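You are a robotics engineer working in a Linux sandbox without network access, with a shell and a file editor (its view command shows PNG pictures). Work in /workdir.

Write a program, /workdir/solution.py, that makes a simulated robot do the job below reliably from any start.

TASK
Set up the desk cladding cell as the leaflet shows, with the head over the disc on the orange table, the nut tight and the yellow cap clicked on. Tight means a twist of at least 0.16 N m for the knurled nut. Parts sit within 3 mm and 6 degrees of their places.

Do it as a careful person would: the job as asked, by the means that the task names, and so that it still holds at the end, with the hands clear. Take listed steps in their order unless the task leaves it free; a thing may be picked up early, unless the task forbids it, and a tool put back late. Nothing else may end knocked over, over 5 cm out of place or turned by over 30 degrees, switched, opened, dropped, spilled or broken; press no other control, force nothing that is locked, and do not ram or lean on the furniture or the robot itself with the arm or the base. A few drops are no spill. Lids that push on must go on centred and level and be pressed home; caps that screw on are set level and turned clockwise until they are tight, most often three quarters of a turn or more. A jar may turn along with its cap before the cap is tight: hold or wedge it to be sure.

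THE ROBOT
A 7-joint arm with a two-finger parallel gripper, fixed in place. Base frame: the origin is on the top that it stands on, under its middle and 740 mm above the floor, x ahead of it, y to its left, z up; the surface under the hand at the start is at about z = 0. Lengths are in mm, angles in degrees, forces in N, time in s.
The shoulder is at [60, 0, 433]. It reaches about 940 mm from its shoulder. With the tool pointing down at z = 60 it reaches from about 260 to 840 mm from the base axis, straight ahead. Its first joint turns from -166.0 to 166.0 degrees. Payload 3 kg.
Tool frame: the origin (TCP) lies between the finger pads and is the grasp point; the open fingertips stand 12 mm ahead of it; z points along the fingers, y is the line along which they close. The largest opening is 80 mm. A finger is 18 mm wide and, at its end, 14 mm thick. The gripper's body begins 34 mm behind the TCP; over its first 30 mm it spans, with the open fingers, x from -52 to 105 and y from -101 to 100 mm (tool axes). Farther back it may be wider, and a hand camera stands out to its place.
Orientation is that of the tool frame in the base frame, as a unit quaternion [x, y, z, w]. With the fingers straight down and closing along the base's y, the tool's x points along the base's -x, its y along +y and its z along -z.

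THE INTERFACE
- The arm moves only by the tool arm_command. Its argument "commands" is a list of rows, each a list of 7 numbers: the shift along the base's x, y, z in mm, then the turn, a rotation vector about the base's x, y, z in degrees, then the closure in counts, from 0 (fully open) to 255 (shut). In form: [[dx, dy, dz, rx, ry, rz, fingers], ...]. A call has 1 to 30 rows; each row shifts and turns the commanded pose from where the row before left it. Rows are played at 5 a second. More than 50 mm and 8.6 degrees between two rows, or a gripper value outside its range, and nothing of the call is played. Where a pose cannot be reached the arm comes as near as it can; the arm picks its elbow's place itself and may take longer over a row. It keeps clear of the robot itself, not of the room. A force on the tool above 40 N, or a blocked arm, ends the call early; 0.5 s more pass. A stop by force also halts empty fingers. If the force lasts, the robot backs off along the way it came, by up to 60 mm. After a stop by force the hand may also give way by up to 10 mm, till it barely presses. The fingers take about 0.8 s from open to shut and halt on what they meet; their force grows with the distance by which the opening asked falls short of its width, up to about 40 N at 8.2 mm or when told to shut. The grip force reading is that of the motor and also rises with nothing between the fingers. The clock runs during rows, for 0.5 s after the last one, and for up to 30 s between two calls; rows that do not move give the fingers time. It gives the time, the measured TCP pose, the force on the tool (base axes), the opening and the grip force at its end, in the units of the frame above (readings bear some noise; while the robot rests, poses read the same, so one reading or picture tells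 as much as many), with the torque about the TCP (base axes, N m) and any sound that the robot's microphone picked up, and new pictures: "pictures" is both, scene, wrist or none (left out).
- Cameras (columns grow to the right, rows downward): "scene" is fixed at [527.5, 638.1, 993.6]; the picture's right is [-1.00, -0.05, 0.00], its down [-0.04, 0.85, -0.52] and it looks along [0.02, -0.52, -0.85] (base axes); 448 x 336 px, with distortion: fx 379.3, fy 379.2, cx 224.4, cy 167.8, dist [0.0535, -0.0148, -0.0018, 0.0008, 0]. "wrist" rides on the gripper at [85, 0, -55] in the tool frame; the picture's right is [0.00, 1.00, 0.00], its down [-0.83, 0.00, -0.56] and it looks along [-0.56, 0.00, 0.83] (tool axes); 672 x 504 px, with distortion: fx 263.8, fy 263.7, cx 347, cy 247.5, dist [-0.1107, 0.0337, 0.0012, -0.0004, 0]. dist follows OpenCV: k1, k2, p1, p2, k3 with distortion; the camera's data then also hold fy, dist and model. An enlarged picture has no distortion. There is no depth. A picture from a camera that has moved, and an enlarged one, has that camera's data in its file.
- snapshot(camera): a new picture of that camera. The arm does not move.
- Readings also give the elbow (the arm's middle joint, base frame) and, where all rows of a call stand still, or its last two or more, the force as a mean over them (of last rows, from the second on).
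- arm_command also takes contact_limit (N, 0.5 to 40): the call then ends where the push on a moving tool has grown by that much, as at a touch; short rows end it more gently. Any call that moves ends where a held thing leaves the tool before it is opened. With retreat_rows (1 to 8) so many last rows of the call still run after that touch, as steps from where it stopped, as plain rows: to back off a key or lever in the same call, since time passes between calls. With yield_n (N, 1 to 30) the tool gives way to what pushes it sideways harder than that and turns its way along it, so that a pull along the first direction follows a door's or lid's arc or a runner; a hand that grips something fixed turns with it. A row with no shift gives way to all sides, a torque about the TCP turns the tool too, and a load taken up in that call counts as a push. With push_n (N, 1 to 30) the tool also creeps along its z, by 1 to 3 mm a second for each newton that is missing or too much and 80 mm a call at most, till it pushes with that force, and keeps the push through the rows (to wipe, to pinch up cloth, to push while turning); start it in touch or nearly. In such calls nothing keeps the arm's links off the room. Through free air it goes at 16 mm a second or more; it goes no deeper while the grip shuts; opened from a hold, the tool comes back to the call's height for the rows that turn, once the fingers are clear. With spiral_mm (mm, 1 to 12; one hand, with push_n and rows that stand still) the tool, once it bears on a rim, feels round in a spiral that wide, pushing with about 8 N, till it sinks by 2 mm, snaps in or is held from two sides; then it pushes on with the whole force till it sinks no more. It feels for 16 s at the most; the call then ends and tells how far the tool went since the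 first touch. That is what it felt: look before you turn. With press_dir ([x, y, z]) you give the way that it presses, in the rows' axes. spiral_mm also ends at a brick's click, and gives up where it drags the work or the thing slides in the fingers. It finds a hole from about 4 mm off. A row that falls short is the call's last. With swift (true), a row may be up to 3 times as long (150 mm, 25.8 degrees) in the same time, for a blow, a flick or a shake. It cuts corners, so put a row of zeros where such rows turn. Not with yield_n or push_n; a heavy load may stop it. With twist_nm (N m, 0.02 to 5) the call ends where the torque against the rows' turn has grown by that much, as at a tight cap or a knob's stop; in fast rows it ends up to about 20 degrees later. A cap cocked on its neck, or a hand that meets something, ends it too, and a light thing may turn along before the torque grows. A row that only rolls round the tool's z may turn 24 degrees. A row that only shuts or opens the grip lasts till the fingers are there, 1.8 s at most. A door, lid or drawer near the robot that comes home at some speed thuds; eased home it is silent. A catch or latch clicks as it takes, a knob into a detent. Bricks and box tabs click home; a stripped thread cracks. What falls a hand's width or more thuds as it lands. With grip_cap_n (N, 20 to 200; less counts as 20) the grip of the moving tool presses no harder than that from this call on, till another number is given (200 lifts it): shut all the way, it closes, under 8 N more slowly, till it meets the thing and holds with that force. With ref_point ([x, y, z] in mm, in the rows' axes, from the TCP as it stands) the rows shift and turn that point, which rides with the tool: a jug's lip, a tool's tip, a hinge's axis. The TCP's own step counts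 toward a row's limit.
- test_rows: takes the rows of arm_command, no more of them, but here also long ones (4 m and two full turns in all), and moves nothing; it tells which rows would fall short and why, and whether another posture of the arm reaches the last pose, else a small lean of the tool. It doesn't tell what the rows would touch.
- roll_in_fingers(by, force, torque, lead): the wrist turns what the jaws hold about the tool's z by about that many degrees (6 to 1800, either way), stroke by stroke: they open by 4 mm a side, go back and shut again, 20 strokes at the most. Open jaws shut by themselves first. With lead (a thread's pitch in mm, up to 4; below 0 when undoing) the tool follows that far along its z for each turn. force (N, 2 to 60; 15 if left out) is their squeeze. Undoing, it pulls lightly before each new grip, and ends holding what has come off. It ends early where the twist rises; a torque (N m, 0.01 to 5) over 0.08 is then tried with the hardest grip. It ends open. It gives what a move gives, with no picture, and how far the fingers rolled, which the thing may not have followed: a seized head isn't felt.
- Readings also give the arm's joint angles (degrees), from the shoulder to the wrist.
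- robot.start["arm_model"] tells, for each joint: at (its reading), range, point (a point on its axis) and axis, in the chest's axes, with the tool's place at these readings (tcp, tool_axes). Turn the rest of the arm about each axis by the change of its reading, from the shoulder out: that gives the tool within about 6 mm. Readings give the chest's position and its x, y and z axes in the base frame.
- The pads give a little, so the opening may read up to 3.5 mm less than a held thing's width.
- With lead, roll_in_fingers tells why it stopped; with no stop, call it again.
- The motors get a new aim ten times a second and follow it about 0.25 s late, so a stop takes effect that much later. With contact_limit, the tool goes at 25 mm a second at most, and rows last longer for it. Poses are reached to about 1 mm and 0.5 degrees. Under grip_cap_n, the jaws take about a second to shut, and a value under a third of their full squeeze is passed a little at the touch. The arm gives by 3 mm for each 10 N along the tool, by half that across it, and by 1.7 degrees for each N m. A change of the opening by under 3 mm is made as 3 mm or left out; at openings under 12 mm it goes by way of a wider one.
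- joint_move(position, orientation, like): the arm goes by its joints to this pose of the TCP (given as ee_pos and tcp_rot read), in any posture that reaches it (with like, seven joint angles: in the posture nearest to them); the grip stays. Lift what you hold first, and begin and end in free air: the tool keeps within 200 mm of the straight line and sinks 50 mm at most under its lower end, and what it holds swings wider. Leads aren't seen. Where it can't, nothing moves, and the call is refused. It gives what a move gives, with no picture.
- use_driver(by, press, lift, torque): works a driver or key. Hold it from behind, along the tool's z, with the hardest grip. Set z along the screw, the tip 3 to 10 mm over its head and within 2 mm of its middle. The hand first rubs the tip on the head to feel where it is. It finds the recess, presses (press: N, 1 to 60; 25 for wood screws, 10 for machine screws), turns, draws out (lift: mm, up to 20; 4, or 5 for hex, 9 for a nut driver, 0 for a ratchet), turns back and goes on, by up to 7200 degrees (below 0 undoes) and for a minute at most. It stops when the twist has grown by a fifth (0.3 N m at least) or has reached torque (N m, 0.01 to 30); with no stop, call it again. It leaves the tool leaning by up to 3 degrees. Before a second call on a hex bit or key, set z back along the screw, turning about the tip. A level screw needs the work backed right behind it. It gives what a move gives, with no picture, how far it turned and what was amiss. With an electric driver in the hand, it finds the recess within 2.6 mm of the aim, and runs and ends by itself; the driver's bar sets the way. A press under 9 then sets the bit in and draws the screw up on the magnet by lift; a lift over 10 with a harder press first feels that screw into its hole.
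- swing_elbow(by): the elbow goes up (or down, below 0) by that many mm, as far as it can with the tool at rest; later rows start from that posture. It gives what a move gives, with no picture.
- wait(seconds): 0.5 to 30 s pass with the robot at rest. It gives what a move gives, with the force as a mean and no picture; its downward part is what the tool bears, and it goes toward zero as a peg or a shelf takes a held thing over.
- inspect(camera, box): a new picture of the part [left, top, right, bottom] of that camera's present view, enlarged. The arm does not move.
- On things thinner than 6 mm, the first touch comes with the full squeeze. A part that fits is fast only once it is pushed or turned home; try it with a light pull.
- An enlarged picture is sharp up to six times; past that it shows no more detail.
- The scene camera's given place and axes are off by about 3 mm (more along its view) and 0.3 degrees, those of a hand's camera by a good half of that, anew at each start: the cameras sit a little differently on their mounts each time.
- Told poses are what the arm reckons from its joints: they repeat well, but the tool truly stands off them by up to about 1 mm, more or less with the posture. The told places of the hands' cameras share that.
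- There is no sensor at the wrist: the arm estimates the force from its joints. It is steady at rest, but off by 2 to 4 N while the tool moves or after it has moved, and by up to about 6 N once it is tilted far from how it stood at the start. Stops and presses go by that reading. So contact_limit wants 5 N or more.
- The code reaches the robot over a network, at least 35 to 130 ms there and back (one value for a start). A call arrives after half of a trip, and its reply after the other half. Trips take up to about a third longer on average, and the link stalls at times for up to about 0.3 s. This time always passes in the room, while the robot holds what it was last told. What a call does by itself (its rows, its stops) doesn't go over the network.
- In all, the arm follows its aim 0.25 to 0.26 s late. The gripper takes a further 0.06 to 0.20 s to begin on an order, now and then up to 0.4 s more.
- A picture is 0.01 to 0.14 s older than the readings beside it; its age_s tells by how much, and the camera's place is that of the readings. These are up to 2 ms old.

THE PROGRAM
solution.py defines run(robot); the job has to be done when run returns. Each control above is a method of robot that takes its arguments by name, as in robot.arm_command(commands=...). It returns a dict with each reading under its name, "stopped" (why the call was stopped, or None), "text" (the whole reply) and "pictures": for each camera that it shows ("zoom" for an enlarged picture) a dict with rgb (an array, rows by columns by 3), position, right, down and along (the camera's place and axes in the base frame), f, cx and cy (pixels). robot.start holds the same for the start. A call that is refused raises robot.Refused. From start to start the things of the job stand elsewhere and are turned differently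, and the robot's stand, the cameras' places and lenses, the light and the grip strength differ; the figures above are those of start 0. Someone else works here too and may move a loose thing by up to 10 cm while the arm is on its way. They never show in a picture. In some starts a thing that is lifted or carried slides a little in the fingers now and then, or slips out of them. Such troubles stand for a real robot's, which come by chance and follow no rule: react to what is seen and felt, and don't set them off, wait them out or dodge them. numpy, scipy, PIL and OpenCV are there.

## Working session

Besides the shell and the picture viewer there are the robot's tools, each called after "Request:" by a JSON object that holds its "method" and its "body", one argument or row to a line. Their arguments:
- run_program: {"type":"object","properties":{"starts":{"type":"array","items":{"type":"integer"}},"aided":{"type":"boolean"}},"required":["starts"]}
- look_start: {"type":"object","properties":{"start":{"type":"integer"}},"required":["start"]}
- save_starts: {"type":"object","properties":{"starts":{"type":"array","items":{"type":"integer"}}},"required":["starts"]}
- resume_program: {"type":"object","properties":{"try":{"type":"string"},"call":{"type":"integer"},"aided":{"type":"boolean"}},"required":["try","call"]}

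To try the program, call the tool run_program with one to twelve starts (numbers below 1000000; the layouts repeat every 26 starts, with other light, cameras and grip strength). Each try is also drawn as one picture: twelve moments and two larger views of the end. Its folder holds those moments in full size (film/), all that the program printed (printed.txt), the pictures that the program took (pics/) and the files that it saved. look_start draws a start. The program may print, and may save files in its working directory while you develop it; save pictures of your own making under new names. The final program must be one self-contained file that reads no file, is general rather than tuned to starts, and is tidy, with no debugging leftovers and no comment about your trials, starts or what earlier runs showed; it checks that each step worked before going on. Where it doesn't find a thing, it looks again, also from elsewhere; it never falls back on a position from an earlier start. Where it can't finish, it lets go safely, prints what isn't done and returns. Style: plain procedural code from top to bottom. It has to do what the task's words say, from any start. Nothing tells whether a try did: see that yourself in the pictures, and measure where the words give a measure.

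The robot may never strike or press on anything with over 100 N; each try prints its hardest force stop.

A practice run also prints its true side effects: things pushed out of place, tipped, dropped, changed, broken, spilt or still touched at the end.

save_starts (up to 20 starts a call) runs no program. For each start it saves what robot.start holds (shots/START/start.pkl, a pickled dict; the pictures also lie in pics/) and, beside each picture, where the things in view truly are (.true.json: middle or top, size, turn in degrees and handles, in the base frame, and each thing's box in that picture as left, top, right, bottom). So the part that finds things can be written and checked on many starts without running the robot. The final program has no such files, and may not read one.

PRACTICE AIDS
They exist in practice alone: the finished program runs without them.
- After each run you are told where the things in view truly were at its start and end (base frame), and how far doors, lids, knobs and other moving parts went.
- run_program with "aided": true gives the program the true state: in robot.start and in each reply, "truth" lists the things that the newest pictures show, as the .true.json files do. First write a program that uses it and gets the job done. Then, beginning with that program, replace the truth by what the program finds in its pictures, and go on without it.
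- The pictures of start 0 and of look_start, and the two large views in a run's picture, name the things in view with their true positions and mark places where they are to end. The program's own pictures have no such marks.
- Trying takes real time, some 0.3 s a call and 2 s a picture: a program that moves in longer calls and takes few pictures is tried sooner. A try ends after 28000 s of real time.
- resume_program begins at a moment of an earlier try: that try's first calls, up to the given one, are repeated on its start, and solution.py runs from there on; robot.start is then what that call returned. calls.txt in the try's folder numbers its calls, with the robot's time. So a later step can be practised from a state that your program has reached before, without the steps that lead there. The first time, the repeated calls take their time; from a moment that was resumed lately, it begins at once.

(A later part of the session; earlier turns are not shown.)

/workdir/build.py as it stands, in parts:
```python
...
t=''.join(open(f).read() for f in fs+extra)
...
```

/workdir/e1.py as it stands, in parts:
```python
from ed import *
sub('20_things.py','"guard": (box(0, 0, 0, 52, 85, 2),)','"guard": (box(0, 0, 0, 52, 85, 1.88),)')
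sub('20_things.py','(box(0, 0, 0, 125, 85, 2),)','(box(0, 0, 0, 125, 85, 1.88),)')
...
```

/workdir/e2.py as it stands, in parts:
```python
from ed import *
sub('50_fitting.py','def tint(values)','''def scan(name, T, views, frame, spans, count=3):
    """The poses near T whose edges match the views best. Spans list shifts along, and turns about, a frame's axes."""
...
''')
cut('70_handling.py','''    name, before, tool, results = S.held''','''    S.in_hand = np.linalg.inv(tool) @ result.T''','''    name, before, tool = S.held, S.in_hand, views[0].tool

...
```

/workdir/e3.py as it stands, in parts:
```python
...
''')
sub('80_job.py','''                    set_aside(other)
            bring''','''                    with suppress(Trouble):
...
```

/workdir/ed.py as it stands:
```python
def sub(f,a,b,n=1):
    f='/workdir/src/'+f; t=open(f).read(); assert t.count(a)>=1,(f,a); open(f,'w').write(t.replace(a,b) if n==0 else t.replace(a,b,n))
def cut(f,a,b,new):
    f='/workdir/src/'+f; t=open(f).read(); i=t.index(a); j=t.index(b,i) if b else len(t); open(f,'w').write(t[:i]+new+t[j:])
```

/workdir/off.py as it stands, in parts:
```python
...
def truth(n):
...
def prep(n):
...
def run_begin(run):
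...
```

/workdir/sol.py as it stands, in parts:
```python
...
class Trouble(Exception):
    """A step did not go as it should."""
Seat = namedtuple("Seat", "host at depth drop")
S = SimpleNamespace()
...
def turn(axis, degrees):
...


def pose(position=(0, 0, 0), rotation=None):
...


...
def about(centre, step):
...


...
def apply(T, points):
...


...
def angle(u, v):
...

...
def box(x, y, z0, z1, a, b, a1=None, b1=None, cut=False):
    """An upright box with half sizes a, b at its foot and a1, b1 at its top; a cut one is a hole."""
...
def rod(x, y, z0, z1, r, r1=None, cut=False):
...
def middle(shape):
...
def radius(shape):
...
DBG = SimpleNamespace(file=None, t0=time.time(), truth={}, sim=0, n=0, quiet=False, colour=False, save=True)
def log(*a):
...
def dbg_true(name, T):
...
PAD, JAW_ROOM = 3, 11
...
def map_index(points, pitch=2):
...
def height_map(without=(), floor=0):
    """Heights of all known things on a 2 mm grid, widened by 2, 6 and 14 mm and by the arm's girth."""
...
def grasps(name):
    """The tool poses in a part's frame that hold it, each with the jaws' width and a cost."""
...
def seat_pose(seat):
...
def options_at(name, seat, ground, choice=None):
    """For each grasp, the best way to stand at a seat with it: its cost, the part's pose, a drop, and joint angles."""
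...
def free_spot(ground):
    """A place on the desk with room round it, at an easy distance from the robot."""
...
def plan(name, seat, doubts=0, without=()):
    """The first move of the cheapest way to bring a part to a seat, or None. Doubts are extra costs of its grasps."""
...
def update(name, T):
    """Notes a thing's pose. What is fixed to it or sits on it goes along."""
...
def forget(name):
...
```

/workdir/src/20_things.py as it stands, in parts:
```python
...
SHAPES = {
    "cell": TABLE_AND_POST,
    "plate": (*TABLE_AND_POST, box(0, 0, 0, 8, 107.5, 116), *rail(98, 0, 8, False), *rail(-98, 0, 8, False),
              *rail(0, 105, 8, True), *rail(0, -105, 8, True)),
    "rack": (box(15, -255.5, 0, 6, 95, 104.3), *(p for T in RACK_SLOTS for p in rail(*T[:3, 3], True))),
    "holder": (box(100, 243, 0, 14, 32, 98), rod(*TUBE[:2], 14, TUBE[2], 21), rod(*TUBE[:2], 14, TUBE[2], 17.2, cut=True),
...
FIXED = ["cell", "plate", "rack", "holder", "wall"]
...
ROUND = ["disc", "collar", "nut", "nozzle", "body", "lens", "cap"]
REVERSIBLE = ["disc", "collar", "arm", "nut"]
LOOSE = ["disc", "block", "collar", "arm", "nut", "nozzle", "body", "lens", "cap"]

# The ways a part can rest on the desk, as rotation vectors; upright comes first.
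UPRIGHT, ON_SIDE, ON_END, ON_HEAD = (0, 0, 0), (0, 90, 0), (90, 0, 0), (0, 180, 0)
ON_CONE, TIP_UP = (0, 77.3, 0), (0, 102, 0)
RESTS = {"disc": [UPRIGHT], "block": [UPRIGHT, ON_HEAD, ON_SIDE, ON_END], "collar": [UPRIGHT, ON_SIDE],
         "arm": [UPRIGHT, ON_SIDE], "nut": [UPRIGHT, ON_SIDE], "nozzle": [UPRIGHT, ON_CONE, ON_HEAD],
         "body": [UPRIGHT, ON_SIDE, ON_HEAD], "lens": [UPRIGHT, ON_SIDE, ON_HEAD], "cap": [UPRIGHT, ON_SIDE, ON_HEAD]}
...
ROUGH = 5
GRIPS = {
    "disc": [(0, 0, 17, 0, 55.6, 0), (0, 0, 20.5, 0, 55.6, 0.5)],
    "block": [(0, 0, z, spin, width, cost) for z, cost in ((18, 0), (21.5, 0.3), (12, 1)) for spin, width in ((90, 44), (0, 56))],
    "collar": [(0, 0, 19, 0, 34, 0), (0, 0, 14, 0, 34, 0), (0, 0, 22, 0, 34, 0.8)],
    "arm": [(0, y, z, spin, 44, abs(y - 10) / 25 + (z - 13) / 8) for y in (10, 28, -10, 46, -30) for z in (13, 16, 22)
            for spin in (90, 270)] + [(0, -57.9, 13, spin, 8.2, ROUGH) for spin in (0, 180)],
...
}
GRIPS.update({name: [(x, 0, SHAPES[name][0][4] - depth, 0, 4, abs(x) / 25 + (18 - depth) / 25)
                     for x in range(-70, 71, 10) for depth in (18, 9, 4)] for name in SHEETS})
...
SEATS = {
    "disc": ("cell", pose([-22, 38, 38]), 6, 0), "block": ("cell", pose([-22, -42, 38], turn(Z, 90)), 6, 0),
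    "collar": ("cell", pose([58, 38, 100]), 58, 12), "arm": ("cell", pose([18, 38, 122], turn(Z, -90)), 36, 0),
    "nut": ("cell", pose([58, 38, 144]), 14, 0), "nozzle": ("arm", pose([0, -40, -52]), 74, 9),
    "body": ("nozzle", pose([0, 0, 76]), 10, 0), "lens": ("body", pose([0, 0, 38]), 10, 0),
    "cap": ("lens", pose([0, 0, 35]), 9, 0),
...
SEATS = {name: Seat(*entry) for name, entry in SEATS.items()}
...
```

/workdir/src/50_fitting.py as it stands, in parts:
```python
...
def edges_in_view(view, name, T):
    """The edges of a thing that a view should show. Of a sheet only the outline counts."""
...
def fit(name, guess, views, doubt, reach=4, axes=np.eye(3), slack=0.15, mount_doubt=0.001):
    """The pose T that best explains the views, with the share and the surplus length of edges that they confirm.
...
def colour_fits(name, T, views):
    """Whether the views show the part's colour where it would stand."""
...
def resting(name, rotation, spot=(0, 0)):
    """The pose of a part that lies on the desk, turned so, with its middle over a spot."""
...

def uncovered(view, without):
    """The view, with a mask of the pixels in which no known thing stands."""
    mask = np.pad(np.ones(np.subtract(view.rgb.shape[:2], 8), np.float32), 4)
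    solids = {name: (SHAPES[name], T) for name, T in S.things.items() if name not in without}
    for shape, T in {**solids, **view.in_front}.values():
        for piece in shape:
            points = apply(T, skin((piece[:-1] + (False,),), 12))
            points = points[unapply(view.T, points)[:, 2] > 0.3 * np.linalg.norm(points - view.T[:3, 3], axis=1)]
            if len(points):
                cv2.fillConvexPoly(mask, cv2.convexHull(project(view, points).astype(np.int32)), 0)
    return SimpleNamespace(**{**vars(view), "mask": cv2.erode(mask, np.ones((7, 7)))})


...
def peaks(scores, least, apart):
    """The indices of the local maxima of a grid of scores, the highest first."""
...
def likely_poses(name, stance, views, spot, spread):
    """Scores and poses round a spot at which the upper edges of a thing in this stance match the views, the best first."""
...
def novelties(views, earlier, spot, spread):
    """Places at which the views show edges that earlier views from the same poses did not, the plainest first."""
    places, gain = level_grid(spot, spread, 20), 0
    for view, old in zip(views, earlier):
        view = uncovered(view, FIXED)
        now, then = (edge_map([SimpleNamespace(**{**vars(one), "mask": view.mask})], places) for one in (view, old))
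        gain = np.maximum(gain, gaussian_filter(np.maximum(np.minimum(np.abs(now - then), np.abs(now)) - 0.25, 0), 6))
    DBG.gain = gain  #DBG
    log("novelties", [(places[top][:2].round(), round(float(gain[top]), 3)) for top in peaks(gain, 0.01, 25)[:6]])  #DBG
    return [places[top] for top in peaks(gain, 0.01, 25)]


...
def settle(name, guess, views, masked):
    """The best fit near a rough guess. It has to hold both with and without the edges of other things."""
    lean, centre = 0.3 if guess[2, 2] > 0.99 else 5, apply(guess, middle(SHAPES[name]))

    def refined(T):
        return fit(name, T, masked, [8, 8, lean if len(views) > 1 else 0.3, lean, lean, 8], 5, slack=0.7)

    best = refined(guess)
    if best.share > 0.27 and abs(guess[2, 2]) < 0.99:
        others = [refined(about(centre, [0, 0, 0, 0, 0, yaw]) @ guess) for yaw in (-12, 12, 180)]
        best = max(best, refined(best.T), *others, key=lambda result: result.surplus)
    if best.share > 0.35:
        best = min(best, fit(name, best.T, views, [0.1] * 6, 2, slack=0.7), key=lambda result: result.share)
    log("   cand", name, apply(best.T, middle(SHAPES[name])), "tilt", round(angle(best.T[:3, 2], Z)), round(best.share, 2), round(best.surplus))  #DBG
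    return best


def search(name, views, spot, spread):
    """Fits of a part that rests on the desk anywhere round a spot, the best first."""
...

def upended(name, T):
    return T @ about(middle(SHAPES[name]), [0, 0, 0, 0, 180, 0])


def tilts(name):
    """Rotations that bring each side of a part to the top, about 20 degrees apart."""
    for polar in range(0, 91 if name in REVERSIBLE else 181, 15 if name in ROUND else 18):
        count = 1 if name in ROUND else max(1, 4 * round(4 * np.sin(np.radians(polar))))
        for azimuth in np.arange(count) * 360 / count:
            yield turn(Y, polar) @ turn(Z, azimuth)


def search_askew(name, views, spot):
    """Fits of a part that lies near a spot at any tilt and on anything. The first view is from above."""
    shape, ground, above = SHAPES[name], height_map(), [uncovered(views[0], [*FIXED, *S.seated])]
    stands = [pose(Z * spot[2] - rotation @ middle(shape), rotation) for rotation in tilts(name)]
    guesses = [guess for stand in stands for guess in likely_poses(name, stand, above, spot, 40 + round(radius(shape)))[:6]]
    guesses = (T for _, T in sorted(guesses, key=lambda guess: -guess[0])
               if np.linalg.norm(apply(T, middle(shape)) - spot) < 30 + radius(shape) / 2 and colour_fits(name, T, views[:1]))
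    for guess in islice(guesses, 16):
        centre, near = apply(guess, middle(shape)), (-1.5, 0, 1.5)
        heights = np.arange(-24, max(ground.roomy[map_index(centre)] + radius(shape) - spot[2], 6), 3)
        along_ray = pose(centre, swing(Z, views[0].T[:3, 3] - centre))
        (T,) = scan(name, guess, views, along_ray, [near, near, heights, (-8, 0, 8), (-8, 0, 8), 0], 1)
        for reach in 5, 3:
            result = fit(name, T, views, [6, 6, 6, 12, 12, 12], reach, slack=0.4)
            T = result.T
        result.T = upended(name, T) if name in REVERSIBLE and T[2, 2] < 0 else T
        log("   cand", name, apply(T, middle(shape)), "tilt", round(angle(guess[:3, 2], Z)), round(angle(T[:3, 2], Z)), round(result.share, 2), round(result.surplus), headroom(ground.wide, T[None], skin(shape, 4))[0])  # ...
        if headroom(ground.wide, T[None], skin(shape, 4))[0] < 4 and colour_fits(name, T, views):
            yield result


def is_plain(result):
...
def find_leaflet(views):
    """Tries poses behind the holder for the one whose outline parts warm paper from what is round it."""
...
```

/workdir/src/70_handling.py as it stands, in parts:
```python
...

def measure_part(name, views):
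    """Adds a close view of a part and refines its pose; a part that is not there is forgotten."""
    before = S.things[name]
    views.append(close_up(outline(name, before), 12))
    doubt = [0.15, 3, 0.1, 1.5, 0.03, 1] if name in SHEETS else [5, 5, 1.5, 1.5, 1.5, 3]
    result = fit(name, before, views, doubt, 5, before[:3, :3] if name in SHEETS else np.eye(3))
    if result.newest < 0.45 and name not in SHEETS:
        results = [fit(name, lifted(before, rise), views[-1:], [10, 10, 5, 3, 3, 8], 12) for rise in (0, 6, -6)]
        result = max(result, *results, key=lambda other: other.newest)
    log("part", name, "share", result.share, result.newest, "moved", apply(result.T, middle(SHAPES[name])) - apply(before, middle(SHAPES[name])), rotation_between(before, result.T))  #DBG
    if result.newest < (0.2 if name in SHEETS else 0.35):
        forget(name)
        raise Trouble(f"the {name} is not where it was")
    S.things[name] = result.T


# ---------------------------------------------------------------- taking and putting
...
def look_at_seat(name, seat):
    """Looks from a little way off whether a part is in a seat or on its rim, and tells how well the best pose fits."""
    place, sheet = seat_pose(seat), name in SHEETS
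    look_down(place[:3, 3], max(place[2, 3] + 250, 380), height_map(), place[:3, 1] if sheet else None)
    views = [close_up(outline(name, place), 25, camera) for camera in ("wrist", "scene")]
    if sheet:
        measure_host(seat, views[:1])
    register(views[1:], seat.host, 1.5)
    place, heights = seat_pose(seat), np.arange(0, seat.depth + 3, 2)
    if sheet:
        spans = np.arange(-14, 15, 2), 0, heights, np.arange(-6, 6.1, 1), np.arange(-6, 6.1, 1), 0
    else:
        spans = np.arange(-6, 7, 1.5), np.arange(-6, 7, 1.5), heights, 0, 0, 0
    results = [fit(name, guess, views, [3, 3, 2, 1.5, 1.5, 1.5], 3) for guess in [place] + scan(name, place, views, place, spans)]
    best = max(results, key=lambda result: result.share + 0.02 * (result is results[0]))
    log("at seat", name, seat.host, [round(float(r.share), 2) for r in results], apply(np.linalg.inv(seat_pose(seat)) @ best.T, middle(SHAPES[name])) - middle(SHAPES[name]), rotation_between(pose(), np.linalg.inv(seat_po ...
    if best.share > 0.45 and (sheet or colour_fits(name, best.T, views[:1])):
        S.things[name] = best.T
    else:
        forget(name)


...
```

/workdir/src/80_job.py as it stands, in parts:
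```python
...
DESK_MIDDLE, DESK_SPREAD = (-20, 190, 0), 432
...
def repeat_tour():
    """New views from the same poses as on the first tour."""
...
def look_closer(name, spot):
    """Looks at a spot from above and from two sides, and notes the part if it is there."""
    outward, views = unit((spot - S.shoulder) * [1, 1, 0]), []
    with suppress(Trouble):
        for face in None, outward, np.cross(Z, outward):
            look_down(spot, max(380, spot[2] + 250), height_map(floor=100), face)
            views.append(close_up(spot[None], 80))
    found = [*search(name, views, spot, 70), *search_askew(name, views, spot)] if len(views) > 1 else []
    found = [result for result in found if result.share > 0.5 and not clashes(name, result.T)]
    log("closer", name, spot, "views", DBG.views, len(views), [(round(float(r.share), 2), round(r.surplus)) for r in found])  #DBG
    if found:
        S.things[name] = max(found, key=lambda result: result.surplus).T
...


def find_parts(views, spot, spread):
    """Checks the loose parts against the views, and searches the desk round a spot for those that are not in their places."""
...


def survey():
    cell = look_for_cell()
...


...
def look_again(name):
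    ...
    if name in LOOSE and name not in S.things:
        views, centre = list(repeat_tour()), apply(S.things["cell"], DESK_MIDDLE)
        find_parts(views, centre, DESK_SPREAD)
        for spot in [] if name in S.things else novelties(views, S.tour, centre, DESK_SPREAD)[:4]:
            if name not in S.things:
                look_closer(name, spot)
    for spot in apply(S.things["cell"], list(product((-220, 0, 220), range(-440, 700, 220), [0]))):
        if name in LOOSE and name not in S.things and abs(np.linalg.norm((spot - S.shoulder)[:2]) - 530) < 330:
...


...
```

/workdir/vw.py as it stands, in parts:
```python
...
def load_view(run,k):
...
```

```bash
cd /workdir && python3 - <<'EOF'
from ed import *
cut('50_fitting.py','def search_askew','    guesses = (T for _, T in sorted','''def search_askew(name, views, spot):
    """Fits of a part that lies near a spot at any tilt and on anything. The first view is from above."""
    shape, ground, above = SHAPES[name], height_map(), [uncovered(views[0], [*FIXED, *S.seated])]
    levels = np.arange(spot[2], max(spot[2], ground.roomy[map_index(spot)]) + 20, 30)
    stands = [pose(Z * level - rotation @ middle(shape), rotation) for rotation in tilts(name) for level in levels]
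    guesses = [guess for stand in stands for guess in likely_poses(name, stand, above, spot, 40 + round(radius(shape)))[:6]]
''')
sub('50_fitting.py','''    guesses = (T for _, T in sorted(guesses, key=lambda guess: -guess[0])
               if np.linalg.norm(apply(T, middle(shape)) - spot) < 30 + radius(shape) / 2 and colour_fits(name, T, views[:1]))
    for guess in islice(guesses, 16):''','''    guesses = (T for _, T in sorted(guesses, key=lambda guess: -guess[0])
               if np.linalg.norm((apply(T, middle(shape)) - spot)[:2]) < 30 + radius(shape) / 2 and colour_fits(name, T, views[:1]))
    for guess in islice(guesses, 30):''')
sub('50_fitting.py','''        heights = np.arange(-24, max(ground.roomy[map_index(centre)] + radius(shape) - spot[2], 6), 3)
        along_ray''','''        along_ray''')
sub('50_fitting.py','''[near, near, heights, (-8''','''[near, near, np.arange(-24, 25, 3), (-8''')
sub('50_fitting.py','''    if best.share > 0.35:
        best = min(''','''    elif best.share > 0.27 and name not in REVERSIBLE:
        best = max(best, refined(upended(name, best.T)), key=lambda result: result.surplus)
    if best.share > 0.35:
        best = min(''')
cut('50_fitting.py','def upended','def tilts','')
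sub('50_fitting.py','def uncovered','''def upended(name, T):
    return T @ about(middle(SHAPES[name]), [0, 0, 0, 0, 180, 0])


def uncovered''')
sub('50_fitting.py','''    return [places[top] for top in peaks(gain, 0.01, 25)]''','''    return [places[top] for top in peaks(gain, 0.12, 25)]''')
sub('80_job.py','result.share > 0.5 and not','result.share > 0.46 and not')
cut('80_job.py','def find_parts','def survey','''def find_parts(views, spot, spread, earlier=()):
    """Checks the loose parts against the views, and searches round a spot for those that are not in their places."""
    for name in LOOSE:
        if name in S.things and name not in S.seated:
            result = fit(name, S.things[name], views, [3, 3, 0.5, 0.5, 0.5, 3], 4, slack=0.7)
            log("   check", name, result.share, result.surplus)  #DBG
            if result.share < 0.35 and result.surplus < -10:
                forget(name)
    doubtful = {}
    for name in "arm", "body", "nozzle", "cap", "nut", "lens", "disc", "block", "collar":
        guesses = [] if name in S.things else search(name, views, spot, spread)
        log("guess", name, apply(guesses[0].T, middle(SHAPES[name])), guesses[0].share, guesses[0].surplus, dbg_true(name, guesses[0].T)) if guesses else 0  #DBG
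        if guesses and is_plain(guesses[0]) and len(views) > 1:
            S.things[name] = guesses[0].T
        elif name not in S.things:
            doubtful[name] = [apply(guess.T, middle(SHAPES[name])) for guess in guesses[:3]]
    for name, spots in doubtful.items():
        spots = (novelties(views, earlier, spot, spread)[:3] if earlier else []) + spots
        for k, place in enumerate(spots):
            if name not in S.things and all(np.linalg.norm(place - tried) > 30 for tried in spots[:k]):
                look_closer(name, place)


''')
sub('80_job.py','''        views, centre = list(repeat_tour()), apply(S.things["cell"], DESK_MIDDLE)
        find_parts(views, centre, DESK_SPREAD)
        for spot in [] if name in S.things else novelties(views, S.tour, centre, DESK_SPREAD)[:4]:
            if name not in S.things:
                look_closer(name, spot)
''','''        find_parts(list(repeat_tour()), apply(S.things["cell"], DESK_MIDDLE), DESK_SPREAD, S.tour)
''')
sub('20_things.py','''GRIPS.update({name: [(x, 0, SHAPES''','''for name, height, width in ("collar", 19, 34), ("nut", 15, 27.7), ("cap", 15, 19):
    GRIPS[name] += [(x, 0, height, 0, width, ROUGH) for x in (-5.5, 5.5)]
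GRIPS.update({name: [(x, 0, SHAPES''')
EOF
python3 - <<'EOF'
import sys; sys.path.insert(0,'/workdir')
from ed import *
cut('20_things.py','for name, height, width in ("collar"','GRIPS.update({name: [(x, 0, SH','''GRIPS.update({name: GRIPS[name] + [(x, 0, height, 0, GRIPS[name][0][4], ROUGH) for x in (-5.5, 5.5)]
              for name, height in (("collar", 19), ("nut", 15), ("cap", 15))})
''')
EOF
python3 build.py; python3 t34.py 024_start0:27,28,29:block 024_start7:57,58,59:block 024_start7:72,73,74:block 024_start9:60,61,62:arm 024_start9:51,52,53:arm 024_start0:20,21,22:lens 024_start0:48,49,50:block 024_start3:46,47,48:cap 024_start0:158,159,160:nut | cut -c1-200; python3 t2.py 2>&1 | cut -c1-200
```

```text
024_start0:27,28,29:block 17 s [([415.7, 0.8, 45.8], 155, 0.43, -11), ([415.6, 0.8, 45.8], 155, 0.43, -11), ([415.8, 4.3, 30.7], 152, 0.39, -20)]
024_start7:57,58,59:block 17 s [([555.1, 308.1, 23.7], 91, 0.52, 23), ([555.0, 308.1, 23.9], 91, 0.52, 22), ([545.6, 311.5, 44.4], 109, 0.4, -24)]
024_start7:72,73,74:block 15 s [([540.8, 318.5, 39.9], 88, 0.47, 13), ([540.8, 318.5, 39.9], 88, 0.47, 13), ([531.2, 314.2, 40.0], 88, 0.46, 6)]
024_start9:60,61,62:arm 32 s [([340.6, 367.7, 103.1], 21, 0.83, 280), ([340.6, 367.7, 103.1], 21, 0.83, 280), ([340.6, 367.7, 103.1], 21, 0.83, 280)]
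024_start9:51,52,53:arm 17 s [([310.0, 393.3, -2.1], 75, 0.19, -65), ([310.5, 393.3, -1.8], 75, 0.18, -67), ([321.6, 347.3, 17.0], 2, 0.27, -70)]
024_start0:20,21,22:lens 9 s [([663.5, 82.1, 25.9], 0, 0.66, 147), ([662.9, 82.1, 26.5], 2, 0.59, 97), ([667.6, 79.0, 22.4], 22, 0.43, -12)]
024_start0:48,49,50:block 22 s [([764.4, 182.7, 49.2], 173, 0.37, -41), ([764.4, 182.7, 49.2], 173, 0.37, -42), ([784.3, 180.1, -8.3], 90, 0.31, -53)]
024_start3:46,47,48:cap 5 s [([938.9, -403.3, 7.7], 180, 0.77, 189), ([938.9, -403.3, 7.7], 180, 0.76, 188), ([939.0, -403.3, 8.8], 0, 0.72, 185)]
024_start0:158,159,160:nut 2 s [([596.7, 120.5, 12.7], 88, 0.46, 9), ([598.4, 126.7, 11.7], 53, 0.34, -59), ([591.6, 121.3, 10.9], 46, 0.32, -74)]
0 nozzle e3.7 tilt 0 0.64 134 n1; nut e3.1 tilt 0 0.69 188 n1; lens e5.2 tilt 0 0.52 70 n2; disc e3.4 tilt 0 0.65 235 n1; block e3.0 tilt 0 0.64 204 n3; collar e3.9 tilt 0 0.59 83 n2; 18
1 10
2 13
3 12
4 nozzle e3.3 tilt 78 0.58 116 n2; cap e4.7 tilt 6 0.55 70 n3; 27
5 nozzle e2.1 tilt 102 0.54 118 n2; cap e2.9 tilt 9 0.57 110 n2; 17
7 9
8 nozzle e2.0 tilt 180 0.58 81 n1; 15
9 9
10 cap e4.5 tilt 7 0.58 119 n2; 12
12 12
15 9
17 block e415.8 tilt 83 0.66 215 n8; 19
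```

```bash
cd /workdir && cat > t35.py <<'EOF'
from vw import *
run='024_start3'; run_begin(run); ims=[load_view(run,k).rgb for k in (46,47,48)]
run='024_start5'; run_begin(run); ims+=[load_view(run,k).rgb for k in (23,24,25)]
ims=[cv2.resize(im[202:302,286:386,::-1],None,fx=3,fy=3,interpolation=cv2.INTER_CUBIC) for im in ims]
cv2.imwrite('tmp/m.png',np.vstack([np.hstack(ims[:3]),np.hstack(ims[3:])]))
for n,name in (17,'block'),(4,'cap'),(10,'cap'):
    DBG.quiet=True; d=prep(n); S.things['leaflet']=find_leaflet(d.survey); DBG.quiet=False
    print(n,d.truth[name]['centre']); r=search(name,d.survey,apply(d.C,[-20,190,0]),432)
EOF
python3 t35.py
```

```text
17 [28.0, 628.0, 12.0]
[0s 4r]    cand block [ 27.68 628.91  11.82] tilt 179 0.67 165
[0s 4r]    cand block [411.59 660.54  12.  ] tilt 0 0.26 -73
[0s 4r]    cand block [518.62 366.58  12.  ] tilt 0 0.12 -246
[0s 5r]    cand block [ 27.61 628.98   9.89] tilt 178 0.69 177
[0s 5r]    cand block [163.57 367.07   9.11] tilt 176 0.23 -186
[0s 5r]    cand block [150.49 364.19   6.65] tilt 179 0.26 -154
[0s 6r]    cand block [432.77 533.49  21.47] tilt 83 0.66 215
[0s 7r]    cand block [410.49 344.62  21.48] tilt 86 0.71 171
[0s 7r]    cand block [410.87 313.51  18.24] tilt 86 0.7 165
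[0s 9r]    cand block [433.86 404.99  28.01] tilt 94 0.56 89
[0s 10r]    cand block [410.11 371.21  26.41] tilt 86 0.68 156
[0s 10r]    cand block [410.15 362.24  26.44] tilt 86 0.69 163
4 [137.0, 635.0, 8.0]
[0s 12r]    cand cap [137.68 636.13   7.82] tilt 0 0.51 41
[0s 12r]    cand cap [477.83 551.87   8.  ] tilt 0 0.25 -135
[0s 14r]    cand cap [138.17 635.83   7.32] tilt 94 0.4 -35
[0s 14r]    cand cap [478.74 549.91   6.71] tilt 83 0.36 -58
[0s 15r]    cand cap [138.   636.94   3.8 ] tilt 6 0.55 70
[0s 15r]    cand cap [476.93 548.45   6.32] tilt 177 0.23 -129
10 [253.0, 234.0, 8.0]
[0s 17r]    cand cap [252.79 235.66   7.76] tilt 0 0.51 53
[0s 17r]    cand cap [393.46  80.28   7.94] tilt 0 0.26 -204
[0s 17r]    cand cap [383.94  74.45   7.98] tilt 0 0.25 -194
[0s 18r]    cand cap [252.38 235.3    5.46] tilt 95 0.35 -87
[0s 19r]    cand cap [390.07  81.33   7.95] tilt 100 0.34 -113
[0s 19r]    cand cap [252.66 235.66   3.79] tilt 7 0.58 119
[0s 19r]    cand cap [386.39  72.27   6.39] tilt 177 0.29 -135
```

View /workdir/tmp/m.png

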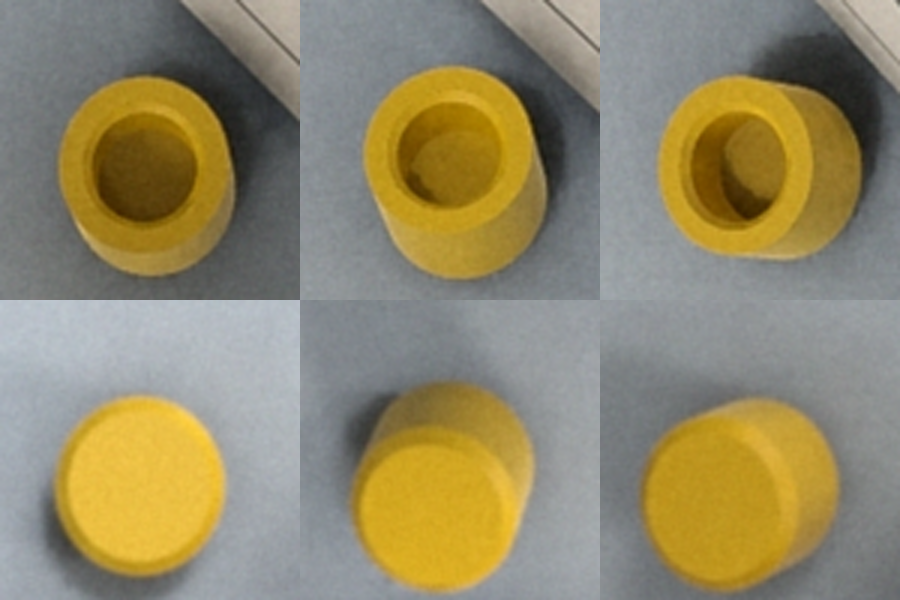

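```bash
cd /workdir && python3 - <<'EOF'
from ed import *
sub('50_fitting.py','''    elif best.share > 0.27 and name not in REVERSIBLE:
        best = max(best, refined(upended(name, best.T)), key=lambda result: result.surplus)
''','')
EOF
python3 build.py; cat > t36.py <<'EOF'
from vw import *
for run,ks,true in ('024_start0',(27,28,29),(415,2,56)),('024_start7',(57,58,59),(540,307,56)),('024_start7',(72,73,74),(540,307,56)):
    name='block'; run_begin(run); views=[load_view(run,k) for k in ks]; S.things.pop(name,None); v=views[0]; ray=v.T[:3,:3]@[*((np.array(v.rgb.shape[1::-1])/2-v.centre)/v.f),1]; spot=v.T[:3,3]+ray*(20-v.T[2,3])/ray[2]
    shape, ground, above = SHAPES[name], height_map(), [uncovered(views[0], [*FIXED, *S.seated])]
    levels = np.arange(spot[2], max(spot[2], ground.roomy[map_index(spot)]) + 20, 30)
    stands = [pose(Z * level - rotation @ middle(shape), rotation) for rotation in tilts(name) for level in levels]
    g = sorted([guess for stand in stands for guess in likely_poses(name, stand, above, spot, 40 + round(radius(shape)))[:6]],key=lambda g:-g[0])
    print(run,spot,levels,len(stands),len(g))
    k=0
    for s,T in g:
        c=apply(T,middle(shape))
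        if np.linalg.norm((c-spot)[:2])<30+radius(shape)/2:
            ok=colour_fits(name,T,views[:1]); k+=ok
            if k<8 and ok or (np.linalg.norm((c-true)[:2])<5 and abs(T[2,2])>.99): print(k,ok,round(s,2),c.round(),round(angle(T[:3,2],Z)))
EOF
python3 t36.py
```

```text
024_start0 [418.39   8.79  20.  ] [20. 50.] 196 1108
1 True 3.26 [416.   1.  50.] 180
2 True 3.14 [416.   1.  50.] 162
3 True 3.14 [416.   1.  50.] 162
4 True 3.0 [416.   1.  50.] 0
5 True 2.73 [412.   1.  50.] 18
6 True 2.73 [412.   1.  50.] 18
7 True 2.64 [414.   1.  50.] 162
13 True 2.55 [414.  -1.  20.] 0
024_start7 [586.86 285.65  20.  ] [20. 50.] 196 1154
1 True 2.86 [593. 238.  50.] 54
2 True 2.86 [593. 238.  50.] 54
3 True 2.75 [599. 332.  50.] 72
4 True 2.75 [599. 332.  50.] 72
5 True 2.57 [555. 310.  20.] 90
6 True 2.57 [555. 310.  20.] 90
7 True 2.45 [597. 332.  20.] 90
024_start7 [530.65 311.82  20.  ] [20. 50.] 196 1136
1 True 3.68 [541. 306.  50.] 180
2 True 3.52 [539. 306.  50.] 0
3 True 3.36 [541. 306.  50.] 162
4 True 3.36 [541. 306.  50.] 162
5 True 3.2 [539. 308.  50.] 162
6 True 3.2 [539. 308.  50.] 162
7 True 3.2 [539. 308.  50.] 18
10 False 3.03 [541. 306.  20.] 0
28 False 2.73 [543. 306.  20.] 180
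```

```bash
cd /workdir && python3 - <<'EOF'
from ed import *
sub('50_fitting.py','''< 4 and colour_fits(name, T, views):''','''< 4 and any(colour_fits(name, T, [view]) for view in views):''')
sub('50_fitting.py','islice(guesses, 30)','islice(guesses, 20)')
sub('50_fitting.py','range(0, 91 if name in REVERSIBLE else 181,','range(0, 91 if name in REVERSIBLE + list(MARKS) else 181,')
sub('20_things.py','''REVERSIBLE = ["disc", "collar", "arm", "nut"]''','''REVERSIBLE = ["collar", "arm", "nut"]''')
sub('20_things.py','''
# The ways a part can rest''','''
# The hollows by which one end of a part is told from the other.
MARKS = {"disc": (rod(0, 0, 17.9, 18, 20),), "cap": (rod(0, 0, 0, 0.1, 5.6),),
         "block": (box(0, 12, 23.9, 24, 13.5, 8), box(0, -12, 23.9, 24, 13.5, 8))}
SHAPES.update({f"mark of {name}": shape for name, shape in MARKS.items()})

# The ways a part can rest''')
EOF
python3 build.py; python3 t34.py 024_start0:27,28,29:block 024_start7:72,73,74:block| cut -c1-200
cat > t37.py <<'EOF'
from vw import *
import re
ims=[]
for run in '022_start1','022_start14','022_start15':
    run_begin(run); L=open(f'runs/{run}/log.txt').read().split('\n')
    for name in 'disc','block','cap':
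        i=[i for i,l in enumerate(L) if f'] part {name}' in l][1]; k=int([l for l in L[:i] if ' view ' in l][-1].split()[-1])
        ims.append(cv2.resize(load_view(run,k).rgb[...,::-1],(448,336),interpolation=cv2.INTER_AREA))
cv2.imwrite('tmp/m.png',np.vstack([np.hstack(ims[i:i+3]) for i in range(0,len(ims),3)]))
EOF
python3 t37.py
```

```text
024_start0:27,28,29:block 12 s [([415.2, 1.5, 54.4], 1, 0.68, 277), ([415.2, 1.5, 54.4], 1, 0.68, 277), ([415.2, 1.5, 54.4], 1, 0.68, 276)]
024_start7:72,73,74:block 10 s [([540.3, 306.5, 54.3], 1, 0.71, 308), ([540.3, 306.5, 54.3], 1, 0.71, 305), ([540.3, 306.5, 54.3], 1, 0.71, 304)]
```

View /workdir/tmp/m.png

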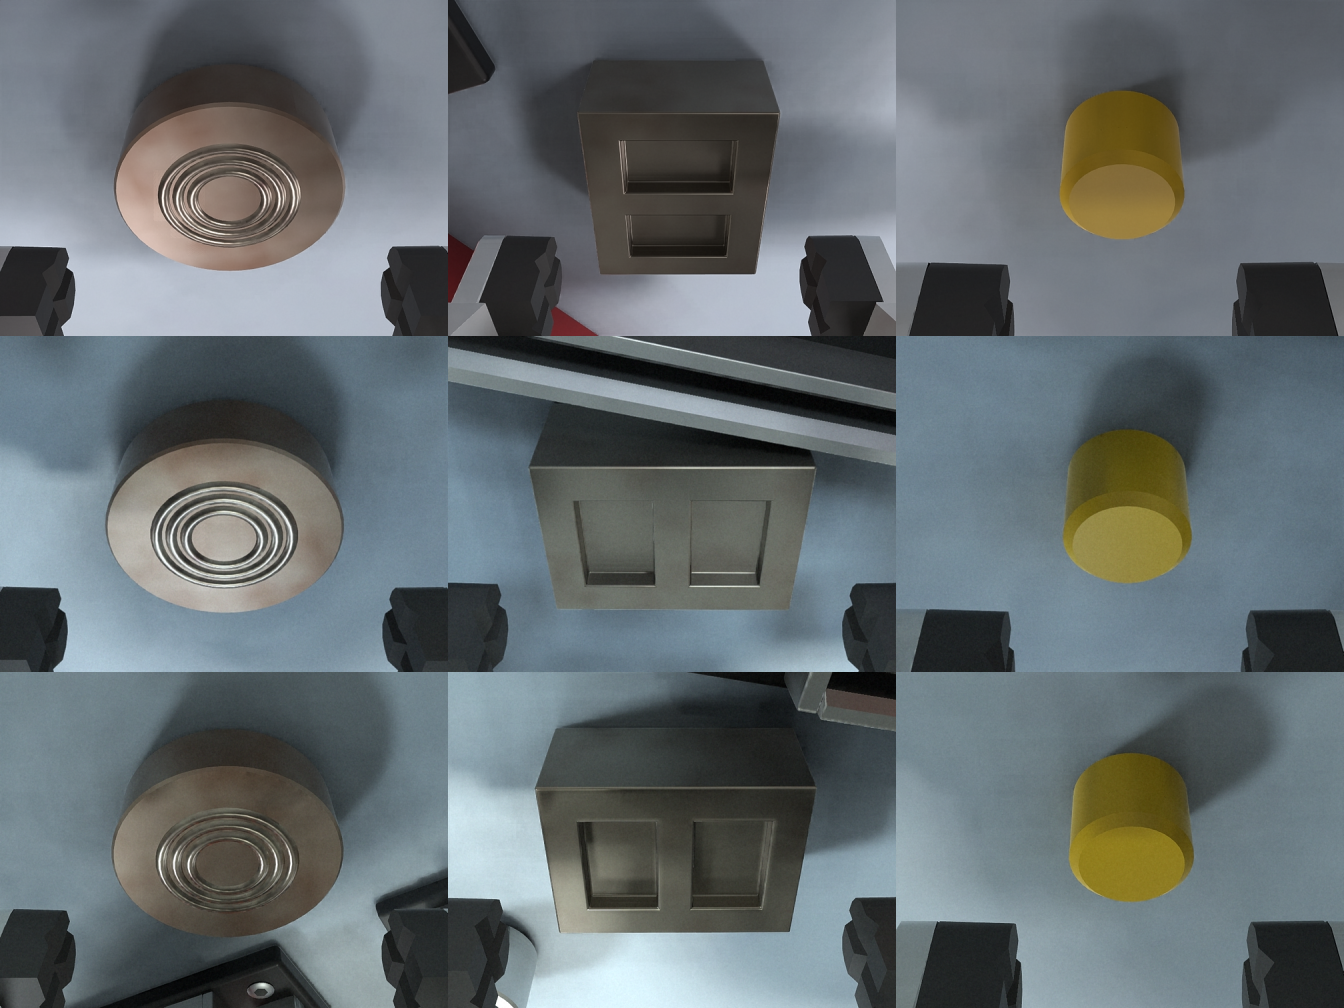

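```bash
cd /workdir && python3 - <<'EOF'
from ed import *
sub('20_things.py','rod(0, 0, 17.9, 18, 20)','rod(0, 0, 17.9, 18, 17)')
sub('70_handling.py','def measure_part(name, views):','''def right_way_round(name, view):
    """Upends the noted pose of a part if the end that the view shows is not the one that it was taken for."""
    mark, T = f"mark of {name}", S.things[name]
    for marked, plain in ((T, upended(name, T)), (upended(name, T), T)) if name in MARKS else ():
        centre = apply(marked, middle(SHAPES[mark]))
        facing = angle(centre - apply(marked, middle(SHAPES[name])), view.T[:3, 3] - centre) < 65
        if facing and len(edges_in_view(view, mark, marked)[0]) > 35:
            share = fit(mark, marked, [view], [0.3] * 6, 1.5).share
            log("mark", name, share, marked is T)  #DBG
            S.things[name] = marked if share > 0.25 else plain


def measure_part(name, views):''')
sub('70_handling.py','''        raise Trouble(f"the {name} is not where it was")
    S.things[name] = result.T
''','''        raise Trouble(f"the {name} is not where it was")
    S.things[name] = result.T
    right_way_round(name, views[-1])
''')
EOF
python3 build.py; cat > t37.py <<'EOF'
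from vw import *
import re, io
out={}
for f in sorted(glob.glob('runs/02[1-4]_start*/log.txt')):
    run=f.split('/')[1]; run_begin(run); L=open(f).read().split('\n')
    for name in 'disc','block','cap':
        for i in [i for i,l in enumerate(L) if f'] part {name}' in l]:
            k=int([l for l in L[:i] if re.search(r'\s view \d',l)][-1].split()[-1]); v=load_view(run,k)
            if name not in S.things: continue
            r=fit(name,S.things[name],[v],[5,5,1.5,1.5,1.5,3],5)
            if r.share<.35: continue
            S.things[name]=r.T; DBG.file=io.StringIO(); right_way_round(name,v); t=DBG.file.getvalue().split()
            out.setdefault(name,[]).append((float(t[-2]) if t else -1,run[1:3]+':'+run[9:],k))
for n,l in out.items():
    l.sort(); print(n,len(l),l[:12],l[-8:],np.percentile([x[0] for x in l],[10,50,90]))
EOF
python3 t37.py
```

```text
disc 79 [(0.61, '23:45', 21), (0.63, '22:14', 26), (0.63, '22:16', 26), (0.64, '21:14', 26), (0.64, '22:17', 20), (0.64, '22:8', 23), (0.64, '23:35', 23), (0.64, '23:35', 27), (0.65, '21:10', 21), (0.65, '21:2', 20), (0.65, '22:16', 21), (0.65, '22:17', 21)] [(0.78, '22:14', 21), (0.78, '22:15', 21), (0.78, '23:29', 20), (0.78, '23:29', 25), (0.79, '21:14', 21), (0.79, '23:38', 25), (0.79, '23:45', 25), (0.81, '23:29', 31)] [0.65 0.7  0.78]
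block 90 [(-1, '23:45', 61), (-1, '23:45', 62), (0.55, '23:45', 37), (0.61, '22:17', 33), (0.61, '23:45', 70), (0.62, '23:35', 62), (0.64, '22:17', 27), (0.64, '23:45', 49), (0.65, '21:13', 34), (0.65, '22:17', 28), (0.66, '22:4', 31), (0.67, '21:11', 36)] [(0.84, '22:1', 35), (0.84, '24:0', 24), (0.88, '22:1', 30), (0.88, '23:29', 38), (0.88, '24:7', 53), (0.89, '21:3', 28), (0.89, '23:29', 37), (0.9, '24:7', 54)] [0.65 0.78 0.83]
cap 46 [(-1, '21:13', 100), (0.0, '21:10', 75), (0.0, '21:10', 76), (0.0, '21:11', 88), (0.0, '21:11', 89), (0.0, '21:13', 104), (0.0, '21:13', 105), (0.0, '21:14', 76), (0.0, '21:2', 75), (0.0, '21:2', 76), (0.0, '21:3', 80), (0.0, '21:3', 81)] [(0.01, '24:3', 21), (0.02, '21:14', 75), (0.02, '22:16', 76), (0.02, '22:18', 94), (0.06, '22:15', 83), (0.4, '24:7', 46), (0.46, '24:7', 47), (0.53, '24:7', 52)] [0.   0.   0.02]
```

```bash
cd /workdir && python3 - <<'EOF'
from ed import *
sub('20_things.py','''GRIPS.update({name: [(x, 0, SHAPES''','''GRIPS.update({name: GRIPS[name] + [(x, y, top - z, spin, width, ROUGH) for x, y, z, spin, width, _ in GRIPS[name]]
              for name, top in (("disc", 18), ("block", 24), ("cap", 16))})
GRIPS.update({name: [(x, 0, SHAPES''')
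sub('20_things.py','''RESTS = {"disc": [UPRIGHT],''','''RESTS = {"disc": [UPRIGHT, ON_SIDE],''')
sub('70_handling.py','''        S.things[name] = best.T
    else:''','''        S.things[name] = best.T
        right_way_round(name, views[0])
    else:''')
EOF
python3 build.py; cat > t38.py <<'EOF'
from vw import *
rng=np.random.default_rng(1); DBG.quiet=True
for run in sys.argv[1:]:
  for name in LOOSE:
    out=[]
    for rest in set(RESTS[name]+[ON_HEAD]*(name in MARKS)+[ON_END]*(name=='arm'))-{UPRIGHT}:
        run_begin(run); S.seated={}
        for other in LOOSE[:LOOSE.index(name)]: S.things[other]=seat_pose(SEATS[other]); S.seated[other]=SEATS[other]
        spot=free_spot(height_map([name])); S.things[name]=resting(name,turn(Z,rng.uniform(0,360))@turn(rest,1),spot); n=0; t=time.time()
        for n in range(1,6):
            m=plan(name,SEATS[name])
            if not m: n='NONE@%d'%n; break
            if m.target.seat is SEATS[name]: break
            S.things[name]=seat_pose(m.target.seat)@m.target.stance; S.seated.pop(name,None)
            if m.target.seat.host: S.seated[name]=m.target.seat
        out.append((rest,n,round(time.time()-t)))
    print(run,name,out,flush=True)
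EOF
python3 t38.py 022_start1 022_start15
```

```text
022_start1 disc [((0, 90, 0), 1, 2), ((0, 180, 0), 2, 4)]
022_start1 block [((0, 90, 0), 'NONE@1', 3), ((0, 180, 0), 3, 10), ((90, 0, 0), 2, 5)]
022_start1 collar [((0, 90, 0), 1, 5)]
022_start1 arm [((0, 90, 0), 'NONE@1', 2), ((90, 0, 0), 1, 2)]
022_start1 nut [((0, 90, 0), 'NONE@1', 3)]
022_start1 nozzle [((0, 77.3, 0), 1, 2), ((0, 180, 0), 2, 10)]
022_start1 body [((0, 90, 0), 1, 3), ((0, 180, 0), 'NONE@1', 2)]
022_start1 lens [((0, 90, 0), 1, 2), ((0, 180, 0), 'NONE@1', 2)]
022_start1 cap [((0, 90, 0), 'NONE@1', 2), ((0, 180, 0), 'NONE@1', 3)]
022_start15 disc [((0, 90, 0), 1, 1), ((0, 180, 0), 2, 3)]
022_start15 block [((0, 90, 0), 'NONE@1', 3), ((0, 180, 0), 3, 6), ((90, 0, 0), 2, 3)]
022_start15 collar [((0, 90, 0), 1, 3)]
022_start15 arm [((0, 90, 0), 'NONE@1', 2), ((90, 0, 0), 1, 2)]
022_start15 nut [((0, 90, 0), 'NONE@1', 2)]
022_start15 nozzle [((0, 77.3, 0), 1, 3), ((0, 180, 0), 2, 6)]
022_start15 body [((0, 90, 0), 1, 2), ((0, 180, 0), 'NONE@1', 2)]
022_start15 lens [((0, 90, 0), 1, 2), ((0, 180, 0), 'NONE@1', 2)]
022_start15 cap [((0, 90, 0), 'NONE@1', 2), ((0, 180, 0), 'NONE@1', 3)]
```

```bash
cd /workdir && cat > t39.py <<'EOF'
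from vw import *
DBG.quiet=True; run_begin('022_start15'); S.seated={}
for name in sys.argv[1:]:
    ground=height_map([name]); spot=free_spot(ground); holds,widths,costs=grasps(name); res={}
    for rest in set(RESTS[name]+[ON_HEAD]):
        c=np.min([options_at(name,Seat(None,resting(name,turn(Z,yaw)@turn(rest,1),spot),0,0),ground).cost for yaw in (0,90,180,270)],0); res[rest]=c
    print(name)
    gs={}
    for k,h in enumerate(holds):
        p=tuple(apply(h,PAD*Z).round(1))+(widths[k],); lean=round(np.degrees(np.arctan2(h[0,2]+h[1,2],-h[2,2])))
        for rest,c in res.items():
            if np.isfinite(c[k]): gs.setdefault(p,{}).setdefault(rest,[]).append(lean)
    for p,d in gs.items(): print('  ',np.array(p),{r:(min(np.abs(l)),max(np.abs(l))) for r,l in d.items()}.__repr__().replace('np.int64',''))
EOF
python3 t39.py nut cap body block
```

```text
nut
   [ 0.   0.  11.5 27.7] {(0, 90, 0): ((40), (120)), (0, 0, 0): ((0), (0)), (0, 180, 0): ((0), (0))}
   [ 0.   0.  15.  27.7] {(0, 90, 0): ((40), (120)), (0, 0, 0): ((0), (50)), (0, 180, 0): ((0), (50))}
   [ 0.   0.   7.5 27.7] {(0, 90, 0): ((40), (120))}
   [-5.5  0.  15.  27.7] {(0, 90, 0): ((40), (120)), (0, 0, 0): ((0), (50)), (0, 180, 0): ((0), (50))}
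   [ 5.5  0.  15.  27.7] {(0, 0, 0): ((0), (50)), (0, 180, 0): ((0), (50)), (0, 90, 0): ((60), (140))}
cap
   [ 0.   0.  11.5 19. ] {(0, 0, 0): ((0), (0))}
   [ 0.  0. 15. 19.] {(0, 0, 0): ((0), (50))}
   [-5.5  0.  15.  19. ] {(0, 90, 0): ((40), (110)), (0, 0, 0): ((0), (50))}
   [ 5.5  0.  15.  19. ] {(0, 0, 0): ((0), (50)), (0, 90, 0): ((70), (140))}
   [ 0.   0.   4.5 19. ] {(0, 180, 0): ((180), (180))}
   [ 0.  0.  1. 19.] {(0, 180, 0): ((130), (180))}
   [-5.5  0.   1.  19. ] {(0, 180, 0): ((130), (180)), (0, 90, 0): ((40), (110))}
   [ 5.5  0.   1.  19. ] {(0, 180, 0): ((130), (180)), (0, 90, 0): ((70), (140))}
body
   [ 0.   0.  36.  43.8] {(0, 90, 0): ((40), (120)), (0, 0, 0): ((0), (60))}
   [ 0.   0.  28.  43.8] {(0, 180, 0): ((130), (180)), (0, 90, 0): ((40), (140)), (0, 0, 0): ((0), (60))}
   [ 0.   0.  44.  43.8] {(0, 90, 0): ((40), (110)), (0, 0, 0): ((0), (60))}
block
   [ 0.  0. 18. 44.] {(90, 0, 0): ((30), (150)), (0, 0, 0): ((0), (50))}
   [ 0.  0. 18. 56.] {(0, 90, 0): ((40), (140)), (0, 0, 0): ((0), (50))}
   [ 0.   0.  21.5 44. ] {(90, 0, 0): ((30), (150)), (0, 0, 0): ((0), (50))}
   [ 0.   0.  21.5 56. ] {(0, 90, 0): ((40), (140)), (0, 0, 0): ((0), (50))}
   [ 0.  0. 12. 44.] {(0, 180, 0): ((170), (180)), (90, 0, 0): ((30), (150)), (0, 0, 0): ((0), (10))}
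   [ 0.  0. 12. 56.] {(0, 180, 0): ((170), (180)), (0, 90, 0): ((40), (140)), (0, 0, 0): ((0), (10))}
   [ 0.  0.  6. 44.] {(0, 180, 0): ((130), (180)), (90, 0, 0): ((30), (150))}
   [ 0.  0.  6. 56.] {(0, 180, 0): ((130), (180)), (0, 90, 0): ((40), (140))}
   [ 0.   0.   2.5 44. ] {(0, 180, 0): ((130), (180)), (90, 0, 0): ((30), (150))}
   [ 0.   0.   2.5 56. ] {(0, 180, 0): ((130), (180)), (0, 90, 0): ((40), (140))}
```

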